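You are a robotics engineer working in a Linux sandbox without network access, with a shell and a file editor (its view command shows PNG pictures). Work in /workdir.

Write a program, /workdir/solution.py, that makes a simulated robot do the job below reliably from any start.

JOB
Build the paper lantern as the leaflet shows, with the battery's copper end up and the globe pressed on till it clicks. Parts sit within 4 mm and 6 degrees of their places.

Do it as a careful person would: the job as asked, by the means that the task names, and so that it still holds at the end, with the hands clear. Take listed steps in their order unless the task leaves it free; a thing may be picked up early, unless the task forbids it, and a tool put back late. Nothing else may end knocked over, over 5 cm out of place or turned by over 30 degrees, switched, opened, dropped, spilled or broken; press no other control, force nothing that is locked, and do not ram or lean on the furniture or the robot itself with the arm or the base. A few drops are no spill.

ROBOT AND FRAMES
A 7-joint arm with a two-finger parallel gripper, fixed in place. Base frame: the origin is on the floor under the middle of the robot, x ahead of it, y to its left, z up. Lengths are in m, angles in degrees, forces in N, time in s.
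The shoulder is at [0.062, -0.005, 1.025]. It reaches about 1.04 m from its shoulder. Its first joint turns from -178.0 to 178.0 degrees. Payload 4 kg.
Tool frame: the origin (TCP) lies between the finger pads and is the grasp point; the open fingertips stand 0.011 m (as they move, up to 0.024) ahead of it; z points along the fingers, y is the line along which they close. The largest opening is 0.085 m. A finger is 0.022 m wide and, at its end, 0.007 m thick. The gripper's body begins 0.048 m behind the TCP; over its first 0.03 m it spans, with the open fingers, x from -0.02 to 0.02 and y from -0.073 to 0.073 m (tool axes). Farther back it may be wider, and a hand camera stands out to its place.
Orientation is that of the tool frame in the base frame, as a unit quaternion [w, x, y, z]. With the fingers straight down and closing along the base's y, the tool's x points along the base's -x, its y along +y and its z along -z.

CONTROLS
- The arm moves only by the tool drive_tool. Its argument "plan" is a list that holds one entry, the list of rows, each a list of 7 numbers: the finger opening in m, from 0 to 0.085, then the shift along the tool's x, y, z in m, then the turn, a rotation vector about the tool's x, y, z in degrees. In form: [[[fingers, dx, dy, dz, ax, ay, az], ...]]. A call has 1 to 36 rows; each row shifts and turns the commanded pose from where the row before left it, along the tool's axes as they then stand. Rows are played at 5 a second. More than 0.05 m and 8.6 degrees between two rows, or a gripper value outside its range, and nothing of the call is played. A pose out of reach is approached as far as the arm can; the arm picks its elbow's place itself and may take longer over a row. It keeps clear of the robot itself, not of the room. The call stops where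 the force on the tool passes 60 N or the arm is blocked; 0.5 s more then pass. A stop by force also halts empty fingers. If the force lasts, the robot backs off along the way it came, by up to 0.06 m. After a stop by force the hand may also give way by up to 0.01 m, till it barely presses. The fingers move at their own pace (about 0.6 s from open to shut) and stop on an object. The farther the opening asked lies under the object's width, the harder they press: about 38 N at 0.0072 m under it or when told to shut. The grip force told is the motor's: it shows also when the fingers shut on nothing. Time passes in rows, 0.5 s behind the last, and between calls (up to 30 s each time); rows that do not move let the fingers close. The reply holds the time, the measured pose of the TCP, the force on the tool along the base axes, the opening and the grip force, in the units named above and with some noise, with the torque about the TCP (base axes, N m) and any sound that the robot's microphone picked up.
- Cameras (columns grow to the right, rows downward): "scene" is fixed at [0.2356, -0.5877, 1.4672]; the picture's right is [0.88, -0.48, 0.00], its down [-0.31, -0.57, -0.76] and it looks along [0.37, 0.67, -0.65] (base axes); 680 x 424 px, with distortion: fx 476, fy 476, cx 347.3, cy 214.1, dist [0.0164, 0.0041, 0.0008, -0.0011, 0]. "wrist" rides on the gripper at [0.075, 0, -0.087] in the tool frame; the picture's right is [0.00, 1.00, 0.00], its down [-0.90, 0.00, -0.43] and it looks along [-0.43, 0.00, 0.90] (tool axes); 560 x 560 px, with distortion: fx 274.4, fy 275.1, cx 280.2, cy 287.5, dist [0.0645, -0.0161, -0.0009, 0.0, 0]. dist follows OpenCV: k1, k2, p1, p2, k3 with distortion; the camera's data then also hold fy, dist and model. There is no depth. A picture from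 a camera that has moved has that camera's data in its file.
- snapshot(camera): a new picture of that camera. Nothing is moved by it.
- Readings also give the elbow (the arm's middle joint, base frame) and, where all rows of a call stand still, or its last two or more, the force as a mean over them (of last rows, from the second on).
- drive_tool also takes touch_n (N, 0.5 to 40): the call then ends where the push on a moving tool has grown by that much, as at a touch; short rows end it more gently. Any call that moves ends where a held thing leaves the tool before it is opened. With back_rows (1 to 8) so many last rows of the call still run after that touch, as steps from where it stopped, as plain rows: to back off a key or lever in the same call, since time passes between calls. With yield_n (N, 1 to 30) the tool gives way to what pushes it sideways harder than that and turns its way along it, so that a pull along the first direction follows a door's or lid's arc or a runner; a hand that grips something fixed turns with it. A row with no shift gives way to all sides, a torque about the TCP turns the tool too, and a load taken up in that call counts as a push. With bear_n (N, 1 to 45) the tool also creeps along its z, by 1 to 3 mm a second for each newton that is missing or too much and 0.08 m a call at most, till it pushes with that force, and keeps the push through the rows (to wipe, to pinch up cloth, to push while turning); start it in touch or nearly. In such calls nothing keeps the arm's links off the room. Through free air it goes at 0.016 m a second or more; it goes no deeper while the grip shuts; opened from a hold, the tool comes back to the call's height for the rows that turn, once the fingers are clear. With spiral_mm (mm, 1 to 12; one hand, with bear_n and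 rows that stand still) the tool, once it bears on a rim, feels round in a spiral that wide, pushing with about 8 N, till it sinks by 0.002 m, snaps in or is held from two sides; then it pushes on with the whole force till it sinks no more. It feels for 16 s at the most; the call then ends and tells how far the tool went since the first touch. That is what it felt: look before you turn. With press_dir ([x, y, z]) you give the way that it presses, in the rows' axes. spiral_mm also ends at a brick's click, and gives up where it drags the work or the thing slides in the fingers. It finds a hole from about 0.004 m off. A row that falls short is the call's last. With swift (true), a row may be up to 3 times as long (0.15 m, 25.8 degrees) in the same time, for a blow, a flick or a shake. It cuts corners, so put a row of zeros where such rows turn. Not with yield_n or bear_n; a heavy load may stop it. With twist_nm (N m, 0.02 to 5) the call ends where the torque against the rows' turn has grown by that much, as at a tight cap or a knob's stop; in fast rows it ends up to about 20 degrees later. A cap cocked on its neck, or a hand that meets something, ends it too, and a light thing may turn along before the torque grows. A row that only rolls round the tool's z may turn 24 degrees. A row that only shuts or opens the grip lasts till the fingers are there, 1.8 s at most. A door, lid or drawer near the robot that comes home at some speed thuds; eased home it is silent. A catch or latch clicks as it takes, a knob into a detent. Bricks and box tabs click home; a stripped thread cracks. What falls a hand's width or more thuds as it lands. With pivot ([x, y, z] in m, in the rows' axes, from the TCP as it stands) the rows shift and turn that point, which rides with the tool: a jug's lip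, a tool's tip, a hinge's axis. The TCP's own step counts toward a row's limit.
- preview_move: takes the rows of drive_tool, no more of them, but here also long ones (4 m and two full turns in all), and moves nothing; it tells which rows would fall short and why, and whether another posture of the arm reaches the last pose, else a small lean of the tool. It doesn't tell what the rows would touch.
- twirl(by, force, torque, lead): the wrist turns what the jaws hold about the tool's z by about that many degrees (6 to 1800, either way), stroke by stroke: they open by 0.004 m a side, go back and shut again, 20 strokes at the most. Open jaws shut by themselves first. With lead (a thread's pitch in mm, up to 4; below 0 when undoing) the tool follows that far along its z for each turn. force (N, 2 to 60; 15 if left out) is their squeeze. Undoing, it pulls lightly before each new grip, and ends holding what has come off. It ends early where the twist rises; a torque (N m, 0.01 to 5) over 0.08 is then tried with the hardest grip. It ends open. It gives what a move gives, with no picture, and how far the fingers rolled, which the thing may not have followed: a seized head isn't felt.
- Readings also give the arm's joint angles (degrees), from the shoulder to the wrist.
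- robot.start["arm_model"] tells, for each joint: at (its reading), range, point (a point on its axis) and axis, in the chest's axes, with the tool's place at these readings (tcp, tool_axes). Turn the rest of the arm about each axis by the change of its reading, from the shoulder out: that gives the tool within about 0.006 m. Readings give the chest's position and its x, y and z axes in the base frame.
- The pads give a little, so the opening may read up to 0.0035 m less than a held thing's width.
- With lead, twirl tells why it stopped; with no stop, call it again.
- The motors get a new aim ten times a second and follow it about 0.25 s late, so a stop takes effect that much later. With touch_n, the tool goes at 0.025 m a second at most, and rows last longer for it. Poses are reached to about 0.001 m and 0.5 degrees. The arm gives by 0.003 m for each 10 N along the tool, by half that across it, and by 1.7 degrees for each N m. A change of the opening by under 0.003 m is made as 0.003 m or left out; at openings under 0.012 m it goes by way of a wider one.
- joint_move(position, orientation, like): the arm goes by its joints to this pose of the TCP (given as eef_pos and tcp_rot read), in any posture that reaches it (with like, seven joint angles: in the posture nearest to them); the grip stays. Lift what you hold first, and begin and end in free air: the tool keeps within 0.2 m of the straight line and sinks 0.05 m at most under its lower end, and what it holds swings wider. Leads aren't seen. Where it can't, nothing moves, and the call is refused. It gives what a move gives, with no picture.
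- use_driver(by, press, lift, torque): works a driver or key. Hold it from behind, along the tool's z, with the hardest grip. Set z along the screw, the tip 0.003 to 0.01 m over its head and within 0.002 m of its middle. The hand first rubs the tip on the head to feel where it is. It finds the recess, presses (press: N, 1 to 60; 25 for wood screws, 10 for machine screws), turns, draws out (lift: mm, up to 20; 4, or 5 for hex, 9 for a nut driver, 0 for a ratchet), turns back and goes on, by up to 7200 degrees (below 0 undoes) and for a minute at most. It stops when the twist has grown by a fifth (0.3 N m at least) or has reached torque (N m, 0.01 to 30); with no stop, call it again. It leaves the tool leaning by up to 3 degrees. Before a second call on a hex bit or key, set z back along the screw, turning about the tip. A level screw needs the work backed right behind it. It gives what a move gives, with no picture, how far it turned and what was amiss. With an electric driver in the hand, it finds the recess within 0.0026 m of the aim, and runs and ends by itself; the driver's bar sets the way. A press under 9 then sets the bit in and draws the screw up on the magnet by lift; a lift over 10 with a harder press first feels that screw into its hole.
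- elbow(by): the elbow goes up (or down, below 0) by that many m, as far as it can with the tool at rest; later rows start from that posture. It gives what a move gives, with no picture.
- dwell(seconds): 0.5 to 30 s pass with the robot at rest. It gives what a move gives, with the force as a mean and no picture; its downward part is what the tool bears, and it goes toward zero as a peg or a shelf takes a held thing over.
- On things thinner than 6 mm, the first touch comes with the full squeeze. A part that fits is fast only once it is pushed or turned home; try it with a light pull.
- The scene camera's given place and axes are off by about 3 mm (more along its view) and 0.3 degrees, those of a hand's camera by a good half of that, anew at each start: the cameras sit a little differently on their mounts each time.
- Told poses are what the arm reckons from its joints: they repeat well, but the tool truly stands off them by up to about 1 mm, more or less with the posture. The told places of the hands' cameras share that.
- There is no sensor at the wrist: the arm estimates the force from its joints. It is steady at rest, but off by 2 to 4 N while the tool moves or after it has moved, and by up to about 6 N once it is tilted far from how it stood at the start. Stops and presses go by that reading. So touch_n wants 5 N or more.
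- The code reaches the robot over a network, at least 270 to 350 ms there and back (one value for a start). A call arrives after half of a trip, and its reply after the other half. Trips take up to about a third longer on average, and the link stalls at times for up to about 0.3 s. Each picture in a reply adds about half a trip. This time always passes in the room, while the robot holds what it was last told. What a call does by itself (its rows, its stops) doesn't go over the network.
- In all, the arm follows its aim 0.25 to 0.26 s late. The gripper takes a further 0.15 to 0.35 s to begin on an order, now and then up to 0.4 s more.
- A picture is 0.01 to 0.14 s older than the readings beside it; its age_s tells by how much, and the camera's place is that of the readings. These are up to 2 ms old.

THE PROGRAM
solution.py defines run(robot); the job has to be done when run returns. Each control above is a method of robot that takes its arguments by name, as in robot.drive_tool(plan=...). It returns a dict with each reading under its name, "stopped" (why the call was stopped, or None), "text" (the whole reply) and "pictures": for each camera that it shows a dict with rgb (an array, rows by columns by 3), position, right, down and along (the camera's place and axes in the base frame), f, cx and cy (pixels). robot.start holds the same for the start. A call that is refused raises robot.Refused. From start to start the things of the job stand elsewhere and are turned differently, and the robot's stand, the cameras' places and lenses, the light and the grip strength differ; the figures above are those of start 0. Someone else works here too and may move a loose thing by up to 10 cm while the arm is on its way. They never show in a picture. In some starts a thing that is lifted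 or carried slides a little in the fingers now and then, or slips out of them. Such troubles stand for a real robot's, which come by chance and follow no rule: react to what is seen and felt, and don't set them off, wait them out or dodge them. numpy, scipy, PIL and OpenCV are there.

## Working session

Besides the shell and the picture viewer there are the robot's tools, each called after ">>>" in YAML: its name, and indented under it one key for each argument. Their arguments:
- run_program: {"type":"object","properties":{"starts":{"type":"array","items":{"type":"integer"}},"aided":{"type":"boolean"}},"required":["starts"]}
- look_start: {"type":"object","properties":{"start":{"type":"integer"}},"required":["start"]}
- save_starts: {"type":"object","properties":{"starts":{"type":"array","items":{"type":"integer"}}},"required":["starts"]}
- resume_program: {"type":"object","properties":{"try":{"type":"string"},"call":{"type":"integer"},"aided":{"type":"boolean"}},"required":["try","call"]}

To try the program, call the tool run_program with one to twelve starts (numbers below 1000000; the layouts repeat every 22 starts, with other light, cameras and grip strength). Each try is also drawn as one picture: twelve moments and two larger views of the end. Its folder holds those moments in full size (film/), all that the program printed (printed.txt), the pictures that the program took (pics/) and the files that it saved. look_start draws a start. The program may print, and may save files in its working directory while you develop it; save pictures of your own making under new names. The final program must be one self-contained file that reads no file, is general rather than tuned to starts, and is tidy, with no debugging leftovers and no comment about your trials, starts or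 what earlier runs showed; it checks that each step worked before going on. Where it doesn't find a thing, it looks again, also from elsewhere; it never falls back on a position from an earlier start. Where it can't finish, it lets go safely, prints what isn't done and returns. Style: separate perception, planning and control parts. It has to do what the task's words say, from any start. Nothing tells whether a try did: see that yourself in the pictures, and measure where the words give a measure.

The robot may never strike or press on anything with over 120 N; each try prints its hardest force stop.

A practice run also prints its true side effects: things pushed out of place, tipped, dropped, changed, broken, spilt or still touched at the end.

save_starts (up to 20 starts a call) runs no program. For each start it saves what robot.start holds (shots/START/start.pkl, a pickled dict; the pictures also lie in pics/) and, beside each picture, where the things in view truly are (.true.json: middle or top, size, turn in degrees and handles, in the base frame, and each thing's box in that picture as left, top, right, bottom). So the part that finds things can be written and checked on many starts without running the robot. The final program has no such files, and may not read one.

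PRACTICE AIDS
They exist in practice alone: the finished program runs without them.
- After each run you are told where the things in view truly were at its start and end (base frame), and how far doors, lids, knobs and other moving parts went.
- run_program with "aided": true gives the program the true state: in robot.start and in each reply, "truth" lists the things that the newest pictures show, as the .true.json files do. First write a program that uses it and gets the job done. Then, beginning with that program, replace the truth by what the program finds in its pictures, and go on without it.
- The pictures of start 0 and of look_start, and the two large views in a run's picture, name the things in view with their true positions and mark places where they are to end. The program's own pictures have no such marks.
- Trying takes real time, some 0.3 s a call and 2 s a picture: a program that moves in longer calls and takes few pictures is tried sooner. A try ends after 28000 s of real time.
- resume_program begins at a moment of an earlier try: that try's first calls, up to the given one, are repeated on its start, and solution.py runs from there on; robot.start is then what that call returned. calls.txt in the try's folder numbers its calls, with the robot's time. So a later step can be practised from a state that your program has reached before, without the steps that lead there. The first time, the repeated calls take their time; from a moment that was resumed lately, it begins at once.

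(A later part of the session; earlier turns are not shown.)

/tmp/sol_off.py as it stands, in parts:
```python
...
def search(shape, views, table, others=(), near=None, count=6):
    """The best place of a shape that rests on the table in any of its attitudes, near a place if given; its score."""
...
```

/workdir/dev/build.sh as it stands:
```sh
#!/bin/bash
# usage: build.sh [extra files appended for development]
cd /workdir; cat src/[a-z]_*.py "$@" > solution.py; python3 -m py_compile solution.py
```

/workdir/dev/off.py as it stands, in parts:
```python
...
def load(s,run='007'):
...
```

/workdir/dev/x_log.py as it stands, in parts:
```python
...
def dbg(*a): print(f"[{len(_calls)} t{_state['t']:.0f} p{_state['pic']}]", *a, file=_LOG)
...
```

```bash
cd /workdir; python3 - <<'E'
import re,ast
for s in (66,68,70,73,77,79):
    prev=[]
    for l in open(f'/workdir/runs/034_start{s}/dbg.txt'):
        if 'DROP row' in l:
            head,lst=l.split(' [(',1) if ' [(' in l else (l.strip(),None)
            cur=ast.literal_eval('[('+lst) if lst else []
            new=[c for c in cur if not any(max(abs(a-b) for a,b in zip(c[0],p[0]))<0.004 for p in prev)]
            print(s,head.split('DROP')[1],new); prev=cur
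        elif 'TROUBLE' in l: print(s,l.strip())
E
```

```text
66  row 3 of 16 pics 77 [([0.668, 0.183, 0.826], 46, -2.0)]
66  row 7 of 25 pics 91 [([0.647, 0.242, 0.813], 45, -8.0)]
66  row 8 of 18 pics 105 [([0.665, 0.219, 0.831], 34, -1.0), ([0.649, 0.26, 0.773], 86, -8.0)]
66  row 19 of 20 pics 119 [([0.472, 0.437, 0.002], 90, 40.0), ([0.612, 0.167, 0.792], 85, 138.0), ([0.589, 0.156, 0.79], 83, 63.0), ([0.218, 0.667, 0.002], 90, -108.0)]
68 [31 t98 p12] TROUBLE the holder is no longer where it was
68  row 15 of 19 pics 95 [([0.767, 0.039, 0.742], 90, -102.0)]
68  row 6 of 17 pics 109 []
68  row 10 of 19 pics 123 [([0.79, 0.031, 0.747], 90, -4.0)]
68  row 15 of 19 pics 137 [([0.78, 0.141, 0.749], 94, 11.0)]
70  row 18 of 23 pics 77 [([0.381, -0.243, 0.75], 90, 31.0), ([0.657, 0.098, 0.831], 0, -92.0)]
70  row 3 of 23 pics 91 []
70  row 11 of 23 pics 105 [([0.534, 0.206, 0.816], 41, -1.0)]
73  row 18 of 22 pics 77 [([0.725, -0.089, 0.81], 112, 103.0)]
73  row 21 of 22 pics 91 [([0.68, 0.005, 0.831], 0, -74.0)]
73  row 4 of 22 pics 105 [([0.76, 0.224, 0.82], 13, 11.0)]
73  row 17 of 22 pics 119 [([0.756, 0.085, 0.76], 87, -69.0)]
77  row 10 of 13 pics 78 [([0.591, 0.234, 0.768], 90, 84.0)]
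77  row 8 of 14 pics 92 [([0.745, 0.277, 0.79], 90, -92.0)]
77  row 13 of 15 pics 106 [([0.644, 0.125, 0.932], 31, -8.0)]
77  row 5 of 20 pics 120 [([0.594, 0.36, 0.821], 19, 1.0)]
79  row 3 of 21 pics 90 [([0.673, 0.233, 0.768], 90, -2.0), ([0.675, 0.097, 0.831], 0, -78.0)]
79  row 4 of 20 pics 104 [([0.687, 0.356, 0.824], 30, -7.0)]
79 [381 t871 p116] TROUBLE the fingers met something on the way to the panel
```

```bash
cd /workdir && for r in 020_start32 013_start23; do grep -E "TROUBLE" runs/$r/dbg.txt | head -4 | cut -c1-120; cat runs/$r/printed.txt | head -2; done; python3 - <<'E'
import pickle,re
for name in ('020_start32','013_start23'):
    txt=open(f'/workdir/runs/{name}/dbg.txt').read()
    i=int(re.search(r'\[(\d+) t\d+ p\d+\] TROUBLE the panel is not in',txt).group(1))
    d=pickle.load(open(f'/workdir/runs/{name}/log.pkl','rb')); tr={}
    for c in d['calls'][i:i+16]:
        if c[0]=='snapshot':
            for t in c[2].get('truth') or []:
                if t['name']=='paper panel': tr[tuple(round(x,2) for x in t['centre'])]=(t['centre'],t['tilt'],t['yaw'])
    print(name,list(tr.values()))
E
```

```text
[340 t778 p92] TROUBLE the panel is not in the fingers
[353 t802 p98] TROUBLE there is no way to bring the panel to its seat
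[366 t832 p104] TROUBLE there is no way to bring the panel to its seat
[381 t864 p110] TROUBLE there is no way to bring the panel to its seat
Not finished, since there is no way to bring the panel to its seat. Not in place: panel, panel, top frame, lid.
[267 t578 p64] TROUBLE the post does not go in
[367 t789 p88] TROUBLE the panel is not in the fingers
[444 t1016 p110] TROUBLE the panel is not to be found
[468 t1075 p122] TROUBLE the panel is not to be found
Not done: the panel is not to be found
020_start32 [([0.643, 0.307, 0.811], 3, 3.0), ([0.644, 0.271, 0.811], 6, 3.0), ([0.56, 0.055, 0.831], 0, -103.0), ([0.669, 0.029, 0.831], 0, 77.0)]
013_start23 [([0.665, 0.278, 0.811], 3, -3.0), ([0.663, 0.24, 0.811], 3, -3.0), ([0.625, 0.055, 0.831], 0, -1.0), ([0.626, -0.054, 0.831], 0, -1.0)]
```

```bash
cd /workdir && dev/build.sh && wc -l solution.py && (python3 -m pyflakes solution.py 2>&1 | head -5); awk 'length>120' solution.py; grep -nE "truth|dbg|open\(|pickle|print\(|imwrite|TODO|start [0-9]|trial|run[s ]* 0" solution.py; grep -n "#" solution.py | grep -v "====\|# ----" | sed 's/.*# /# /' | cut -c1-125; md5sum solution.py
```

```text
1980 solution.py
python3.13: No module named pyflakes
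1976:        print("The lantern is built.")
1979:        print(f"Not finished: {trouble}." + f" Still to go in: {', '.join(missing)}." * bool(missing))
# Geometry
# Models of the parts and of the hand
# along either stand
# the posts' and panels' distance from the base's middle
# A post is grooved toward its x and its y, from its top down to a solid foot.
# seen edge-on, its ends tell the most
# the camera
# Perception
# the least score of a thing that is really there
# the table's height, till it has been measured
# the model has errors, too
# it may rest on anything
# a round thing shows little colour from above, but its outline is quickly tried
# where things have stood, so that there surely is table
# A post's plain foot fits its notched top fairly well, so it is upside down only if that fits clearly better.
# from straight above, no height shows
# the others go in so deep that it is felt
# Planning
# how far the hand is bent against the forearm at the most
# the opening as it read when the fingers had shut on the part
# whether the part can go into the lantern as it is held
# the same side up
# Control
# The job
# Poses of the tool for looking over the table, as place, heading and tilt.
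# height, turn, tilt
# How far to the side a part is tried, in turn, when it meets the rim of its seat.
# how far over its seat's rim a part is held for lining up
# how often the mounting of one part may go wrong
# the part in the fingers, placed in the tool frame, and how it was taken
# a part that is held by one side may droop
# the pads centre the rest
# it shows best against the bare table
# the table will level it
# its collar fits closer than the eye can tell
# it will hide the lantern, so that is sighted from beside it
# which way round a post is shows only close up
5058f9ddc5e23aa0ea54696a74affe69  solution.py
```

>>> run_program:
  starts: [92,93,94,95,96,97]
  aided: false

```text
start 92: the program ran to its end; ended at 876 s after 380 calls; force stops 0; side effects: none; picture: runs/035_start92/film.png
truly, at the start (base frame, m): lantern base middle [0.601, 0.1, 0.753], turned -92.0 degrees; lamp holder middle [0.428, 0.179, 0.765], turned -102.0 degrees; battery middle [0.484, 0.115, 0.765], turned 145.0 degrees; grooved post middle [0.415, 0.378, 0.821], turned 82.0 degrees; paper panel middle [0.542, 0.381, 0.811], turned -3.0 degrees; grooved post middle [0.409, 0.334, 0.821], turned 172.0 degrees; paper panel middle [0.54, 0.343, 0.811], turned -3.0 degrees; grooved post middle [0.403, 0.29, 0.821], turned 82.0 degrees; paper panel middle [0.537, 0.293, 0.811], turned -3.0 degrees; grooved post middle [0.397, 0.247, 0.821], turned 172.0 degrees; paper panel middle [0.534, 0.249, 0.811], turned -3.0 degrees; top frame middle [0.595, -0.081, 0.75], turned 92.0 degrees; lantern lid middle [0.431, -0.136, 0.755], turned 99.0 degrees; lamp globe middle [0.408, 0.023, 0.763], turned 153.0 degrees; post stand middle [0.406, 0.312, 0.754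], turned -98.0 degrees; panel stand middle [0.538, 0.318, 0.753], turned -93.0 degrees
truly, at the end (base frame, m): lantern base middle [0.602, 0.1, 0.753], turned -92.0 degrees; grooved post middle [0.549, 0.157, 0.823], turned -92.0 degrees; paper panel middle [0.604, 0.155, 0.831], turned -2.0 degrees; grooved post middle [0.659, 0.153, 0.823], turned 178.0 degrees; paper panel middle [0.547, 0.102, 0.831], turned 88.0 degrees; grooved post middle [0.544, 0.048, 0.823], turned -3.0 degrees; top frame middle [0.602, 0.101, 0.899], turned 88.0 degrees; lantern lid middle [0.602, 0.101, 0.917], turned -92.0 degrees; post stand middle [0.406, 0.312, 0.754], turned -98.0 degrees; panel stand middle [0.538, 0.318, 0.753], turned -93.0 degrees
The lantern is built.

start 93: the program ran to its end; ended at 923 s after 400 calls; force stops 0; side effects: none; picture: runs/035_start93/film.png
truly, at the start (base frame, m): lantern base middle [0.698, 0.193, 0.753], turned -15.0 degrees; lamp holder middle [0.743, 0.03, 0.765], turned -143.0 degrees; battery middle [0.569, 0.273, 0.765], turned 48.0 degrees; grooved post middle [0.455, 0.425, 0.821], turned 106.0 degrees; paper panel middle [0.642, 0.472, 0.811], turned -7.0 degrees; grooved post middle [0.467, 0.383, 0.821], turned -164.0 degrees; paper panel middle [0.637, 0.435, 0.811], turned -7.0 degrees; grooved post middle [0.48, 0.34, 0.821], turned 106.0 degrees; paper panel middle [0.631, 0.385, 0.811], turned -7.0 degrees; grooved post middle [0.492, 0.298, 0.821], turned -164.0 degrees; paper panel middle [0.625, 0.342, 0.811], turned -7.0 degrees; top frame middle [0.739, -0.119, 0.75], turned -172.0 degrees; lantern lid middle [0.565, -0.05, 0.755], turned 89.0 degrees; lamp globe middle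 [0.543, 0.125, 0.763], turned -28.0 degrees; pink conditioner bottle middle [0.48, -0.245, 0.798], turned -96.0 degrees; blue shampoo bottle middle [0.565, -0.29, 0.798], turned -85.0 degrees
truly, at the end (base frame, m): lantern base middle [0.601, 0.155, 0.753], turned -15.0 degrees; grooved post middle [0.562, 0.222, 0.823], turned -105.0 degrees; paper panel middle [0.586, 0.103, 0.831], turned -15.0 degrees; grooved post middle [0.669, 0.194, 0.823], turned 165.0 degrees; paper panel middle [0.615, 0.209, 0.831], turned -15.0 degrees; grooved post middle [0.533, 0.116, 0.823], turned -15.0 degrees; paper panel middle [0.548, 0.17, 0.831], turned 74.0 degrees; grooved post middle [0.64, 0.088, 0.823], turned 75.0 degrees; top frame middle [0.602, 0.155, 0.899], turned 75.0 degrees; lantern lid middle [0.602, 0.155, 0.917], turned 75.0 degrees; pink conditioner bottle middle [0.48, -0.245, 0.798], turned -96.0 degrees
The lantern is built.

start 94: the program ran to its end; ended at 895 s after 385 calls; force stops 0; side effects: none; picture: runs/035_start94/film.png
truly, at the start (base frame, m): lantern base middle [0.703, -0.061, 0.753], turned 76.0 degrees; lamp holder middle [0.787, 0.086, 0.765], turned -106.0 degrees; battery middle [0.514, -0.031, 0.765], turned 64.0 degrees; grooved post middle [0.535, 0.25, 0.821], turned 77.0 degrees; paper panel middle [0.661, 0.271, 0.811], turned 6.0 degrees; grooved post middle [0.525, 0.207, 0.821], turned 167.0 degrees; paper panel middle [0.665, 0.233, 0.811], turned 6.0 degrees; grooved post middle [0.515, 0.164, 0.821], turned 77.0 degrees; paper panel middle [0.67, 0.183, 0.811], turned 6.0 degrees; grooved post middle [0.506, 0.121, 0.821], turned 167.0 degrees; paper panel middle [0.674, 0.14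, 0.811], turned 6.0 degrees; top frame middle [0.718, -0.327, 0.75], turned -142.0 degrees; lantern lid middle [0.52, -0.142, 0.755], turned 179.0 degrees; lamp globe middle [0.55, 0.04, 0.763], turned -15.0 degrees; post stand middle [0.52, 0.186, 0.754], turned -103.0 degrees; panel stand middle [0.667, 0.208, 0.753], turned -84.0 degrees
truly, at the end (base frame, m): lantern base middle [0.625, 0.016, 0.753], turned 76.0 degrees; grooved post middle [0.585, 0.083, 0.823], turned -105.0 degrees; paper panel middle [0.572, 0.029, 0.831], turned 76.0 degrees; grooved post middle [0.665, -0.051, 0.823], turned 76.0 degrees; paper panel middle [0.612, -0.038, 0.831], turned -15.0 degrees; grooved post middle [0.558, -0.023, 0.823], turned -14.0 degrees; top frame middle [0.626, 0.017, 0.899], turned 75.0 degrees; lantern lid middle [0.626, 0.017, 0.917], turned -105.0 degrees; post stand middle [0.52, 0.186, 0.754], turned -103.0 degrees; panel stand middle [0.667, 0.208, 0.753], turned -84.0 degrees
The lantern is built.

start 95: the program ran to its end; ended at 976 s after 424 calls; force stops 0; side effects: none; picture: runs/035_start95/film.png
truly, at the start (base frame, m): lantern base middle [0.734, -0.009, 0.753], turned -74.0 degrees; lamp holder middle [0.552, 0.075, 0.765], turned -14.0 degrees; battery middle [0.517, -0.012, 0.765], turned -145.0 degrees; grooved post middle [0.595, 0.322, 0.821], turned 78.0 degrees; paper panel middle [0.743, 0.269, 0.811], turned 10.0 degrees; grooved post middle [0.586, 0.279, 0.821], turned 168.0 degrees; paper panel middle [0.75, 0.232, 0.811], turned 10.0 degrees; grooved post middle [0.576, 0.236, 0.821], turned 78.0 degrees; paper panel middle [0.759, 0.182, 0.811], turned 10.0 degrees; grooved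 post middle [0.567, 0.193, 0.821], turned 168.0 degrees; paper panel middle [0.766, 0.139, 0.811], turned 10.0 degrees; top frame middle [0.752, -0.214, 0.75], turned -89.0 degrees; lantern lid middle [0.559, -0.186, 0.755], turned -10.0 degrees; lamp globe middle [0.594, -0.054, 0.763], turned 22.0 degrees; post stand middle [0.581, 0.258, 0.754], turned -102.0 degrees; panel stand middle [0.754, 0.207, 0.753], turned -80.0 degrees
truly, at the end (base frame, m): lantern base middle [0.62, -0.004, 0.753], turned -74.0 degrees; grooved post middle [0.553, 0.034, 0.823], turned -74.0 degrees; paper panel middle [0.568, -0.018, 0.831], turned -74.0 degrees; grooved post middle [0.583, -0.072, 0.823], turned 15.0 degrees; paper panel middle [0.605, 0.049, 0.831], turned 15.0 degrees; grooved post middle [0.659, 0.064, 0.823], turned -164.0 degrees; top frame middle [0.621, -0.003, 0.899], turned 106.0 degrees; lantern lid middle [0.622, -0.002, 0.917], turned -164.0 degrees; post stand middle [0.581, 0.258, 0.754], turned -102.0 degrees
The lantern is built.

start 96: the program ran to its end; ended at 866 s after 381 calls; force stops 0; side effects: none; picture: runs/035_start96/film.png
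truly, at the start (base frame, m): lantern base middle [0.669, 0.153, 0.753], turned -1.0 degrees; lamp holder middle [0.5, 0.145, 0.765], turned 152.0 degrees; battery middle [0.579, 0.033, 0.765], turned -175.0 degrees; grooved post middle [0.502, 0.379, 0.821], turned 75.0 degrees; paper panel middle [0.692, 0.427, 0.811], turned -5.0 degrees; grooved post middle [0.491, 0.337, 0.821], turned 165.0 degrees; paper panel middle [0.689, 0.39, 0.811], turned -5.0 degrees; grooved post middle [0.48, 0.294, 0.821], turned 75.0 degrees; paper panel middle [0.684, 0.339, 0.811], turned -5.0 degrees; grooved post middle [0.469, 0.252, 0.821], turned 165.0 degrees; paper panel middle [0.681, 0.296, 0.811], turned -5.0 degrees; top frame middle [0.766, -0.143, 0.75], turned 76.0 degrees; lantern lid middle [0.587, -0.142, 0.755], turned 22.0 degrees; lamp globe middle [0.474, -0.02, 0.763], turned 33.0 degrees; post stand middle [0.485, 0.316, 0.754], turned -105.0 degrees; panel stand middle [0.686, 0.365, 0.753], turned -95.0 degrees
truly, at the end (base frame, m): lantern base middle [0.614, 0.125, 0.753], turned -1.0 degrees; grooved post middle [0.559, 0.181, 0.823], turned -91.0 degrees; paper panel middle [0.558, 0.126, 0.831], turned 89.0 degrees; grooved post middle [0.558, 0.071, 0.823], turned -1.0 degrees; paper panel middle [0.615, 0.18, 0.831], turned -1.0 degrees; grooved post middle [0.669, 0.179, 0.823], turned 179.0 degrees; top frame middle [0.614, 0.125, 0.899], turned -91.0 degrees; lantern lid middle [0.615, 0.125, 0.917], turned -1.0 degrees; post stand middle [0.486, 0.315, 0.754], turned -105.0 degrees
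The lantern is built.

start 97: the program ran to its end; ended at 919 s after 401 calls; force stops 0; side effects: none; picture: runs/035_start97/film.png
truly, at the start (base frame, m): lantern base middle [0.642, 0.128, 0.753], turned 164.0 degrees; lamp holder middle [0.452, 0.065, 0.765], turned 7.0 degrees; battery middle [0.38, 0.046, 0.765], turned 12.0 degrees; grooved post middle [0.411, 0.423, 0.821], turned 87.0 degrees; paper panel middle [0.544, 0.43, 0.811], turned 3.0 degrees; grooved post middle [0.409, 0.379, 0.821], turned 177.0 degrees; paper panel middle [0.546, 0.393, 0.811], turned 3.0 degrees; grooved post middle [0.406, 0.335, 0.821], turned 87.0 degrees; paper panel middle [0.548, 0.342, 0.811], turned 3.0 degrees; grooved post middle [0.404, 0.291, 0.821], turned 177.0 degrees; paper panel middle [0.55, 0.298, 0.811], turned 3.0 degrees; top frame middle [0.646, -0.073, 0.75], turned -93.0 degrees; lantern lid middle [0.447, -0.187, 0.755], turned -7.0 degrees; lamp globe middle [0.477, 0.165, 0.763], turned -140.0 degrees; post stand middle [0.407, 0.357, 0.754], turned -93.0 degrees; panel stand middle [0.547, 0.368, 0.753], turned -87.0 degrees
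truly, at the end (base frame, m): lantern base middle [0.607, 0.128, 0.753], turned 163.0 degrees; grooved post middle [0.57, 0.196, 0.823], turned -107.0 degrees; grooved post middle [0.676, 0.165, 0.823], turned 163.0 degrees; paper panel middle [0.623, 0.18, 0.831], turned -17.0 degrees; grooved post middle [0.539, 0.091, 0.823], turned -16.0 degrees; paper panel middle [0.555, 0.143, 0.831], turned 73.0 degrees; top frame middle [0.608, 0.128, 0.899], turned -17.0 degrees; lantern lid middle [0.608, 0.128, 0.917], turned 74.0 degrees
The lantern is built.
```

>>> run_program:
  starts: [98,99,100,101,102,103]
  aided: false

```text
start 98: the program ran to its end; ended at 971 s after 433 calls; force stops 0; side effects: none; picture: runs/036_start98/film.png
truly, at the start (base frame, m): lantern base middle [0.742, 0.022, 0.753], turned -1.0 degrees; lamp holder middle [0.621, 0.102, 0.765], turned 175.0 degrees; battery middle [0.599, 0.019, 0.765], turned 158.0 degrees; grooved post middle [0.521, 0.303, 0.821], turned 82.0 degrees; paper panel middle [0.643, 0.307, 0.811], turned 3.0 degrees; grooved post middle [0.514, 0.259, 0.821], turned 172.0 degrees; paper panel middle [0.645, 0.269, 0.811], turned 3.0 degrees; grooved post middle [0.508, 0.216, 0.821], turned 82.0 degrees; paper panel middle [0.647, 0.219, 0.811], turned 3.0 degrees; grooved post middle [0.502, 0.172, 0.821], turned 172.0 degrees; paper panel middle [0.65, 0.175, 0.811], turned 3.0 degrees; top frame middle [0.783, -0.216, 0.75], turned -156.0 degrees; lantern lid middle [0.558, -0.122, 0.755], turned -49.0 degrees; lamp globe middle [0.798, 0.198, 0.763], turned 132.0 degrees; post stand middle [0.511, 0.237, 0.754], turned -98.0 degrees; panel stand middle [0.646, 0.244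, 0.753], turned -87.0 degrees
truly, at the end (base frame, m): lantern base middle [0.613, 0.04, 0.753], turned -12.0 degrees; paper panel middle [0.602, -0.013, 0.831], turned -12.0 degrees; grooved post middle [0.655, -0.025, 0.823], turned 78.0 degrees; grooved post middle [0.548, -0.002, 0.823], turned -12.0 degrees; top frame middle [0.614, 0.04, 0.899], turned -103.0 degrees; lantern lid middle [0.614, 0.039, 0.917], turned 167.0 degrees; post stand middle [0.511, 0.237, 0.754], turned -98.0 degrees; panel stand middle [0.646, 0.244, 0.753], turned -87.0 degrees
The lantern is built.

start 99: the program ran to its end; ended at 927 s after 430 calls; force stops 0; side effects: none; picture: runs/036_start99/film.png
truly, at the start (base frame, m): lantern base middle [0.693, 0.089, 0.753], turned -16.0 degrees; lamp holder middle [0.554, 0.017, 0.765], turned -124.0 degrees; battery middle [0.83, 0.104, 0.765], turned -173.0 degrees; grooved post middle [0.474, 0.327, 0.821], turned 95.0 degrees; paper panel middle [0.592, 0.376, 0.811], turned 1.0 degrees; grooved post middle [0.478, 0.283, 0.821], turned -175.0 degrees; paper panel middle [0.593, 0.339, 0.811], turned 1.0 degrees; grooved post middle [0.481, 0.239, 0.821], turned 95.0 degrees; paper panel middle [0.594, 0.288, 0.811], turned 1.0 degrees; grooved post middle [0.485, 0.196, 0.821], turned -175.0 degrees; paper panel middle [0.595, 0.244, 0.811], turned 1.0 degrees; top frame middle [0.686, -0.21, 0.75], turned 154.0 degrees; lantern lid middle [0.495, -0.1, 0.755], turned 2.0 degrees; lamp globe middle [0.537, 0.121, 0.763], turned 71.0 degrees; pink conditioner bottle middle [0.48, -0.345, 0.798], turned -96.0 degrees; blue shampoo bottle middle [0.565, -0.39, 0.798], turned -85.0 degrees
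truly, at the end (base frame, m): lantern base middle [0.616, 0.089, 0.753], turned -16.0 degrees; grooved post middle [0.578, 0.157, 0.823], turned -106.0 degrees; paper panel middle [0.563, 0.105, 0.831], turned 74.0 degrees; grooved post middle [0.548, 0.051, 0.823], turned -16.0 degrees; paper panel middle [0.63, 0.142, 0.831], turned -16.0 degrees; grooved post middle [0.684, 0.127, 0.823], turned 165.0 degrees; top frame middle [0.617, 0.089, 0.899], turned -106.0 degrees; lantern lid middle [0.617, 0.089, 0.917], turned -16.0 degrees; post stand middle [0.479, 0.261, 0.754], turned -85.0 degrees
The lantern is built.

start 100: the program ran to its end; ended at 948 s after 412 calls; force stops 0; side effects: none; picture: runs/036_start100/film.png
truly, at the start (base frame, m): lantern base middle [0.661, 0.16, 0.753], turned -1.0 degrees; lamp holder middle [0.52, 0.137, 0.765], turned 56.0 degrees; battery middle [0.46, 0.112, 0.765], turned -79.0 degrees; grooved post middle [0.419, 0.4, 0.821], turned 87.0 degrees; paper panel middle [0.549, 0.428, 0.811], turned -5.0 degrees; grooved post middle [0.417, 0.356, 0.821], turned 177.0 degrees; paper panel middle [0.546, 0.391, 0.811], turned -5.0 degrees; grooved post middle [0.414, 0.312, 0.821], turned 87.0 degrees; paper panel middle [0.542, 0.34, 0.811], turned -5.0 degrees; grooved post middle [0.411, 0.268, 0.821], turned 177.0 degrees; paper panel middle [0.538, 0.297, 0.811], turned -5.0 degrees; top frame middle [0.673, -0.045, 0.75], turned -150.0 degrees; lantern lid middle [0.463, -0.034, 0.755], turned -40.0 degrees; lamp globe middle [0.37, 0.188, 0.763], turned 79.0 degrees; post stand middle [0.415, 0.334, 0.754], turned -93.0 degrees; panel stand middle [0.544, 0.365, 0.753], turned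 -95.0 degrees
truly, at the end (base frame, m): lantern base middle [0.605, 0.16, 0.753], turned -1.0 degrees; grooved post middle [0.551, 0.217, 0.823], turned -91.0 degrees; paper panel middle [0.608, 0.216, 0.831], turned -1.0 degrees; grooved post middle [0.549, 0.106, 0.823], turned -1.0 degrees; paper panel middle [0.55, 0.162, 0.831], turned -91.0 degrees; grooved post middle [0.662, 0.214, 0.823], turned 179.0 degrees; paper panel middle [0.605, 0.106, 0.831], turned -1.0 degrees; top frame middle [0.606, 0.161, 0.899], turned 179.0 degrees; lantern lid middle [0.605, 0.161, 0.917], turned -1.0 degrees; post stand middle [0.416, 0.334, 0.754], turned -93.0 degrees
The lantern is built.

start 101: the program ran to its end; ended at 945 s after 407 calls; force stops 0; side effects: none; picture: runs/036_start101/film.png
truly, at the start (base frame, m): lantern base middle [0.748, 0.088, 0.753], turned 102.0 degrees; lamp holder middle [0.513, 0.035, 0.765], turned 80.0 degrees; battery middle [0.549, -0.229, 0.765], turned -122.0 degrees; grooved post middle [0.543, 0.373, 0.821], turned 87.0 degrees; paper panel middle [0.7, 0.374, 0.811], turned -7.0 degrees; grooved post middle [0.541, 0.329, 0.821], turned 177.0 degrees; paper panel middle [0.695, 0.336, 0.811], turned -7.0 degrees; grooved post middle [0.539, 0.285, 0.821], turned 87.0 degrees; paper panel middle [0.688, 0.286, 0.811], turned -7.0 degrees; grooved post middle [0.537, 0.241, 0.821], turned 177.0 degrees; paper panel middle [0.683, 0.243, 0.811], turned -7.0 degrees; top frame middle [0.793, -0.18, 0.75], turned 26.0 degrees; lantern lid middle [0.526, -0.127, 0.755], turned -92.0 degrees; lamp globe middle [0.604, 0.135, 0.763], turned 18.0 degrees; post stand middle [0.54, 0.307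, 0.754], turned -93.0 degrees; panel stand middle [0.692, 0.311, 0.753], turned -97.0 degrees
truly, at the end (base frame, m): lantern base middle [0.622, 0.076, 0.753], turned 102.0 degrees; grooved post middle [0.556, 0.119, 0.823], turned -78.0 degrees; paper panel middle [0.61, 0.131, 0.831], turned 12.0 degrees; grooved post middle [0.579, 0.012, 0.823], turned 12.0 degrees; paper panel middle [0.567, 0.066, 0.831], turned 102.0 degrees; grooved post middle [0.664, 0.142, 0.823], turned -168.0 degrees; top frame middle [0.622, 0.077, 0.899], turned -168.0 degrees; lantern lid middle [0.623, 0.076, 0.917], turned -168.0 degrees; post stand middle [0.54, 0.307, 0.754], turned -93.0 degrees
The lantern is built.

start 102: the program ran to its end; ended at 980 s after 423 calls; force stops 0; side effects: none; picture: runs/036_start102/film.png
truly, at the start (base frame, m): lantern base middle [0.66, 0.123, 0.753], turned -90.0 degrees; lamp holder middle [0.53, 0.158, 0.765], turned -156.0 degrees; battery middle [0.782, 0.231, 0.765], turned 1.0 degrees; grooved post middle [0.45, 0.427, 0.821], turned 91.0 degrees; paper panel middle [0.595, 0.373, 0.811], turned 0.0 degrees; grooved post middle [0.451, 0.384, 0.821], turned -179.0 degrees; paper panel middle [0.595, 0.336, 0.811], turned 0.0 degrees; grooved post middle [0.452, 0.34, 0.821], turned 91.0 degrees; paper panel middle [0.595, 0.285, 0.811], turned 0.0 degrees; grooved post middle [0.453, 0.296, 0.821], turned -179.0 degrees; paper panel middle [0.595, 0.241, 0.811], turned 0.0 degrees; top frame middle [0.685, -0.143, 0.75], turned -27.0 degrees; lantern lid middle [0.491, -0.15, 0.755], turned 178.0 degrees; lamp globe middle [0.523, -0.015, 0.763], turned -166.0 degrees; panel stand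 middle [0.595, 0.311, 0.753], turned -90.0 degrees; post stand middle [0.451, 0.362, 0.754], turned -89.0 degrees
truly, at the end (base frame, m): lantern base middle [0.614, 0.104, 0.753], turned -89.0 degrees; grooved post middle [0.559, 0.159, 0.823], turned -89.0 degrees; paper panel middle [0.614, 0.16, 0.831], turned 1.0 degrees; grooved post middle [0.669, 0.16, 0.823], turned -179.0 degrees; grooved post middle [0.561, 0.049, 0.823], turned 1.0 degrees; paper panel middle [0.56, 0.104, 0.831], turned -89.0 degrees; top frame middle [0.615, 0.105, 0.899], turned 0.0 degrees; lantern lid middle [0.615, 0.104, 0.917], turned 91.0 degrees
The lantern is built.

start 103: the program ran to its end; ended at 836 s after 376 calls; force stops 0; side effects: none; picture: runs/036_start103/film.png
truly, at the start (base frame, m): lantern base middle [0.684, 0.088, 0.753], turned -77.0 degrees; lamp holder middle [0.551, 0.149, 0.765], turned 169.0 degrees; battery middle [0.483, 0.03, 0.765], turned 49.0 degrees; grooved post middle [0.475, 0.341, 0.821], turned 91.0 degrees; paper panel middle [0.634, 0.366, 0.811], turned -3.0 degrees; grooved post middle [0.476, 0.297, 0.821], turned -179.0 degrees; paper panel middle [0.632, 0.328, 0.811], turned -3.0 degrees; grooved post middle [0.477, 0.253, 0.821], turned 91.0 degrees; paper panel middle [0.629, 0.278, 0.811], turned -3.0 degrees; grooved post middle [0.478, 0.209, 0.821], turned -179.0 degrees; paper panel middle [0.627, 0.234, 0.811], turned -3.0 degrees; top frame middle [0.696, -0.136, 0.75], turned -11.0 degrees; lantern lid middle [0.497, -0.099, 0.755], turned -116.0 degrees; lamp globe middle [0.466, 0.099, 0.763], turned -18.0 degrees; post stand middle [0.476, 0.275, 0.754], turned -89.0 degrees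; panel stand middle [0.631, 0.303, 0.753], turned -93.0 degrees
truly, at the end (base frame, m): lantern base middle [0.618, 0.077, 0.753], turned -77.0 degrees; grooved post middle [0.552, 0.118, 0.823], turned -77.0 degrees; paper panel middle [0.565, 0.063, 0.831], turned -77.0 degrees; grooved post middle [0.659, 0.143, 0.823], turned -167.0 degrees; paper panel middle [0.606, 0.13, 0.831], turned 13.0 degrees; grooved post middle [0.577, 0.011, 0.823], turned 13.0 degrees; top frame middle [0.619, 0.077, 0.899], turned 13.0 degrees; lantern lid middle [0.618, 0.077, 0.917], turned -77.0 degrees; post stand middle [0.476, 0.275, 0.754], turned -89.0 degrees
The lantern is built.
```

```bash
cd /workdir; ls runs/035_start92 runs/035_start92/pics | head -14; ls runs/035_start92/pics | wc -l; head -c 600 runs/035_start92/pics/$(ls runs/035_start92/pics | grep json | sed -n 20p); echo; head -12 runs/035_start92/calls.txt
```

```text
runs/035_start92:
calls.txt
film
film.png
pics
printed.txt
solution.py

runs/035_start92/pics:
000_scene.json
000_scene.png
000_wrist.json
000_wrist.png
004_wrist.json
210
{"position": [0.5659, 0.1684, 0.9208], "right": [0.8858, 0.4641, 0.0025], "down": [0.4166, -0.7976, 0.4362], "along": [0.2045, -0.3853, -0.8998], "f": 274.4, "cx": 280.2, "cy": 287.5, "fy": 275.1, "dist": [0.0645, -0.0161, -0.0009, 0.0, 0], "model": "radial", "age_s": 0.049}
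1 9.2 s joint_move
2 11.2 s drive_tool
3 11.6 s snapshot
4 14.6 s drive_tool
5 14.9 s snapshot
6 18.4 s drive_tool
7 18.7 s snapshot
8 22.1 s drive_tool
9 22.5 s snapshot
10 25.7 s drive_tool
11 26.1 s snapshot
12 29.5 s drive_tool
```

```bash
cd /workdir && cat > dev/audit.py <<'E'
import sys,json,glob,os,numpy as np,cv2
END={92:(.602,.1),93:(.601,.155),94:(.625,.016),95:(.62,-.004),96:(.614,.125),97:(.607,.128),98:(.613,.04),99:(.616,.089),100:(.605,.16),101:(.622,.076),102:(.614,.104),103:(.618,.077)}
def proj(c,p):
    v=np.array(p)-c['position']; z=v@c['along']
    return np.array([c['cx']+c['f']*(v@c['right'])/z,c['cy']+c['fy']*(v@c['down'])/z]),z
def crop(f,c,p,half,size=160):
    uv,z=proj(c,p); h=half*c['f']/z; k=size/(2*h)
    return cv2.warpAffine(cv2.imread(f),np.array([[k,0,-k*(uv[0]-h)],[0,k,-k*(uv[1]-h)]]),(size,size),flags=cv2.INTER_CUBIC)
rows=[];ev=[]
for s,b in END.items():
    d=glob.glob(f'runs/03[56]_start{s}')[0]; fs=sorted(glob.glob(d+'/pics/*_wrist.png'))[1:]
    cs=[json.load(open(f[:-3]+'json')) for f in fs]; pos=np.array([c['position'] for c in cs])
    stock=[i for i in range(10,len(fs)-1) if np.linalg.norm(pos[i]-pos[0])<0.01 and np.linalg.norm(pos[i+1]-pos[1])<0.01]
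    print(s,len(fs),'pictures; stock-taking after',[os.path.basename(fs[i-1])[:3] for i in stock])
    ev+=[(s,fs[i-2],fs[i-1],fs[i]) for i in stock]
    near=[i for i in range(10,len(fs)) if np.linalg.norm(pos[i,:2]-b)<0.15 and all(60<u<480 for u in proj(cs[i],(*b,.82))[0])]
    def patch(i,z,r):
        im=crop(fs[i],cs[i],(*b,z),r,8).astype(float).reshape(-1,3).mean(0); return im
    cop=[i for i in near if (lambda m:m[2]>1.3*m[0] and m[2]>110)(patch(i,.815,.008)) and i<0.6*len(fs)]
    bat=cop[0] if cop else near[0]
    wh=[i for i in near if i>bat and patch(i,.835,.008).min()>150 and patch(i,.835,.008)[2]<1.25*patch(i,.835,.008)[0]]
    glo=wh[min(3,len(wh)-1)] if wh else near[0]
    tiles=[crop(fs[bat],cs[bat],(*b,.815),.04),crop(fs[glo],cs[glo],(*b,.82),.06)]
    low=[i for i in range(len(fs)-16,len(fs)) if pos[i,2]<0.93]
    pan=[i for i in near if i<low[0]-1][-1]
    tiles+=[crop(fs[pan],cs[pan],(*b,.87),.11),crop(fs[-1],cs[-1],(*b,.87),.13)]
    cv2.putText(tiles[0],str(s),(3,16),0,0.55,(0,255,0),2); rows.append(np.hstack(tiles))
cv2.imwrite('/tmp/a.jpg',np.hstack([np.vstack(rows[:6]),np.vstack(rows[6:])]))
T=[]
for s,*f in ev:
    t=np.hstack([cv2.resize(cv2.imread(x),(215,215),interpolation=cv2.INTER_AREA) for x in f]); cv2.putText(t,f'{s} {os.path.basename(f[1])[:3]}',(3,16),0,0.55,(0,0,255),2); T.append(t)
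if len(T)%2: T.append(np.zeros_like(T[0]))
cv2.imwrite('/tmp/b.jpg',np.vstack([np.hstack(T[i:i+2]) for i in range(0,len(T),2)]))
E
python3 dev/audit.py
```

```text
92 103 pictures; stock-taking after []
93 116 pictures; stock-taking after ['152']
94 105 pictures; stock-taking after []
95 117 pictures; stock-taking after ['152']
96 106 pictures; stock-taking after []
97 114 pictures; stock-taking after ['072']
98 125 pictures; stock-taking after ['439']
99 125 pictures; stock-taking after ['071', '413']
100 116 pictures; stock-taking after []
101 113 pictures; stock-taking after []
102 121 pictures; stock-taking after ['150', '343']
103 105 pictures; stock-taking after []
```

View /tmp/a.jpg

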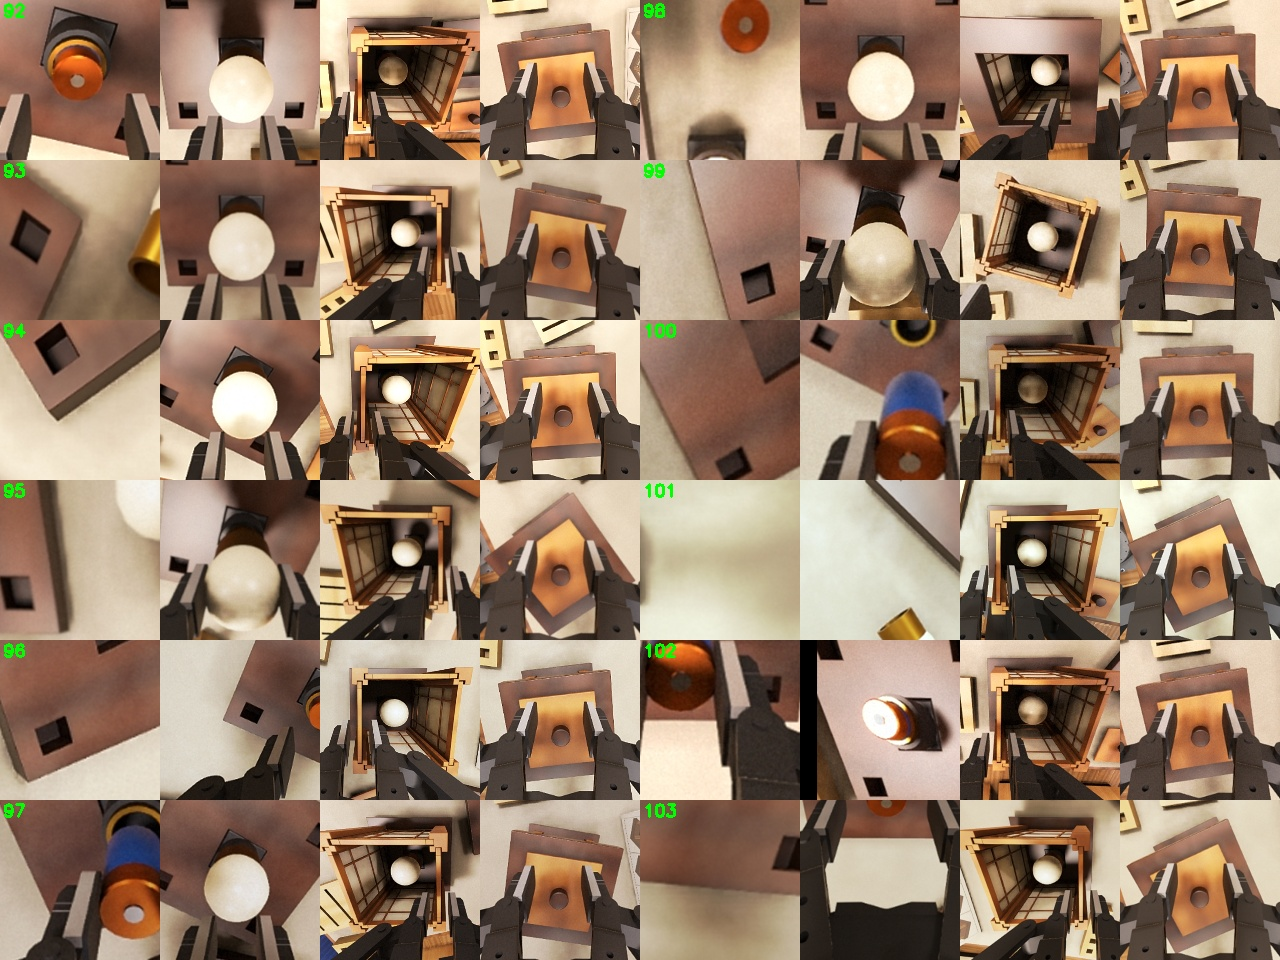

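```bash
cd /workdir && cat > dev/audit2.py <<'E'
exec(open('dev/audit.py').read().split('rows=[]')[0])
T=[]
for s,b in END.items():
    d=glob.glob(f'runs/03[56]_start{s}')[0]; fs=sorted(glob.glob(d+'/pics/*_wrist.png'))[1:]
    cs=[json.load(open(f[:-3]+'json')) for f in fs]; best=(-9,0)
    for i in range(10,int(.6*len(fs))):
        uv,z=proj(cs[i],(*b,.815))
        if not(0.05<z<0.25 and all(60<u<480 for u in uv)): continue
        im=crop(fs[i],cs[i],(*b,.815),.010,12).astype(float); sat=((im[...,2]-im[...,0])/(im[...,2]+20)).mean()*(im[...,2].mean()>100)
        if sat>0.42: best=(sat,i)
    t=crop(fs[best[1]],cs[best[1]],(*b,.805),.042,200); cv2.putText(t,str(s),(3,16),0,0.55,(0,255,0),2); T.append(t)
cv2.imwrite('/tmp/a.jpg',np.vstack([np.hstack(T[:6]),np.hstack(T[6:])]))
E
python3 dev/audit2.py
```

```text
(no output)
```

View /tmp/a.jpg

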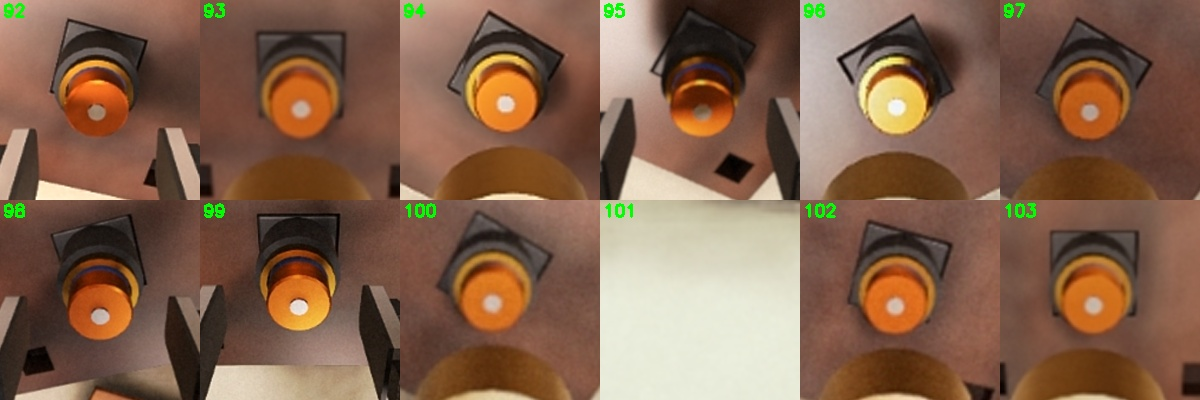

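View /tmp/b.jpg

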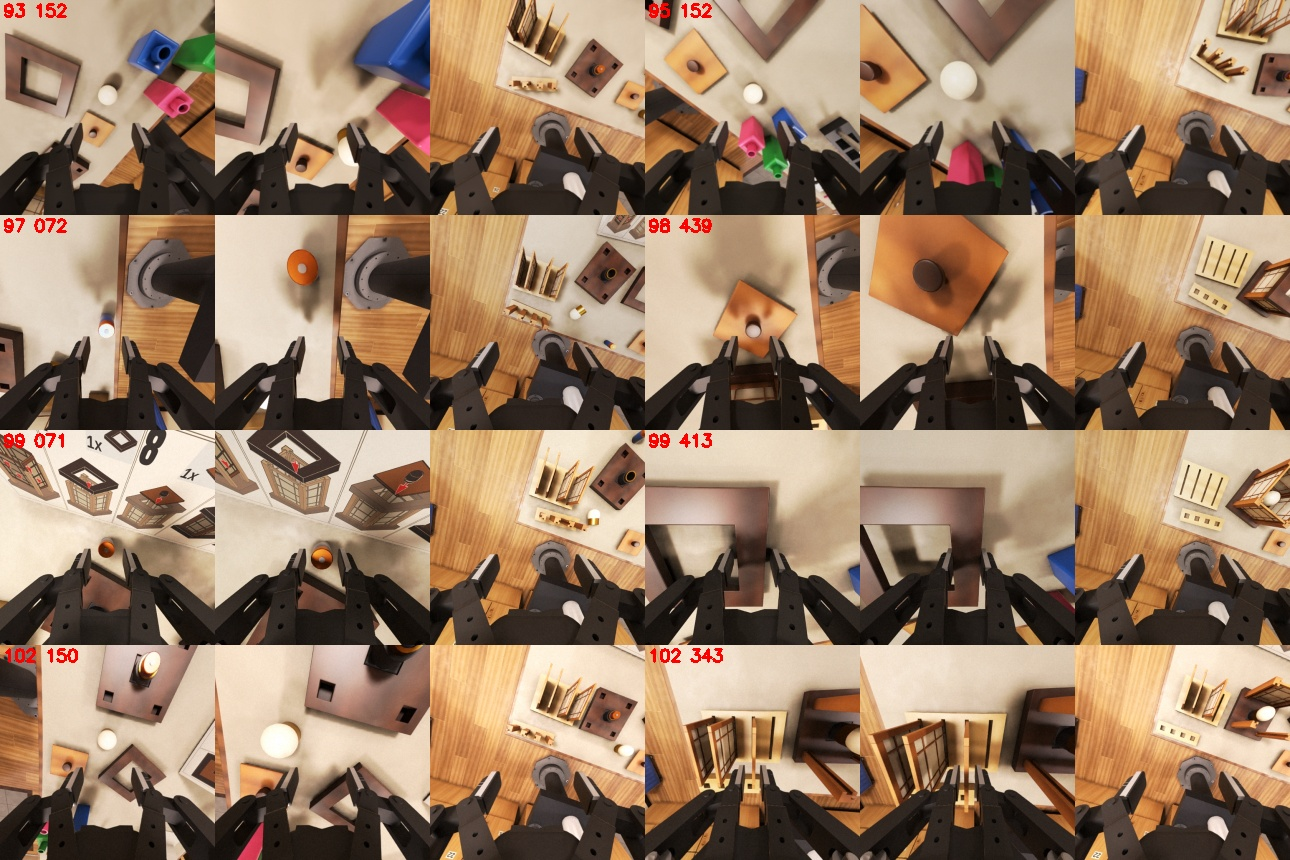

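```bash
cd /workdir && cat > dev/audit3.py <<'E'
exec(open('dev/audit.py').read().split('rows=[]')[0])
def load(s):
    d=glob.glob(f'runs/03[56]_start{s}')[0]; fs=sorted(glob.glob(d+'/pics/*_wrist.png'))[1:]
    return d,fs,[json.load(open(f[:-3]+'json')) for f in fs]
for s,k in ((99,'071'),(99,'413'),(102,'343')):
    d,fs,cs=load(s); i=[os.path.basename(f)[:3] for f in fs].index(k)
    calls=[l.split() for l in open(d+'/calls.txt')]; snaps=[j for j,c in enumerate(calls) if c[-1]=='snapshot']
    print(s,k,[(c[0],c[1],c[3][:5]) for c in calls[snaps[i]:snaps[i+1]+1]])
d,fs,cs=load(101); b=END[101]; T=[]
for i in range(10,int(.55*len(fs))):
    uv,z=proj(cs[i],(*b,.815))
    if 0.05<z<0.2 and all(120<u<440 for u in uv) and np.linalg.norm(np.array(cs[i]['position'][:2])-b)<0.1:
        t=crop(fs[i],cs[i],(*b,.805),.042,160); cv2.putText(t,os.path.basename(fs[i])[:3],(3,16),0,0.55,(0,255,0),2); T.append(t)
T=(T+[np.zeros_like(T[0])]*8)[:8]; R=[np.hstack(T)]
T=[]
for s,k,p in ((99,'071',(.83,.104,.76)),(99,'413',(.686,-.21,.75)),(102,'343',(.595,.311,.80))):
    d,fs,cs=load(s); i=[os.path.basename(f)[:3] for f in fs].index(k)
    j=min(range(i+1,i+7),key=lambda j:np.linalg.norm(proj(cs[j],p)[0]-(280,220)))
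    for q in (j-i,): 
        T+=[crop(fs[q-1],cs[q-1],p,.13,213),crop(fs[j],cs[j],p,.13,213)]
R.append(np.pad(np.hstack(T),((0,0),(0,2),(0,0))))
cv2.imwrite('/tmp/a.jpg',np.vstack(R))
E
python3 dev/audit3.py; md5sum solution.py runs/036_start103/solution.py runs/035_start92/solution.py
```

```text
99 071 [('54', '135.3', 'snaps'), ('55', '136.9', 'drive'), ('56', '138.3', 'drive'), ('57', '140.2', 'drive'), ('58', '145.8', 'drive'), ('59', '146.1', 'snaps')]
99 413 [('367', '792.0', 'snaps'), ('368', '795.4', 'drive'), ('369', '797.3', 'drive'), ('370', '802.9', 'drive'), ('371', '803.2', 'snaps')]
102 343 [('299', '705.4', 'snaps'), ('300', '707.1', 'drive'), ('301', '709.1', 'drive'), ('302', '711.0', 'drive'), ('303', '714.7', 'drive'), ('304', '715.0', 'snaps')]
5058f9ddc5e23aa0ea54696a74affe69  solution.py
5058f9ddc5e23aa0ea54696a74affe69  runs/036_start103/solution.py
5058f9ddc5e23aa0ea54696a74affe69  runs/035_start92/solution.py
```

View /tmp/a.jpg

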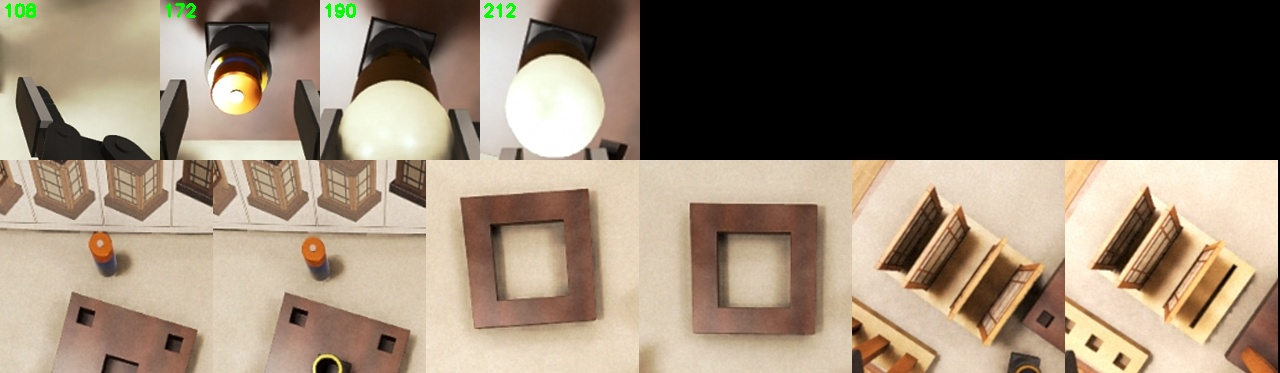

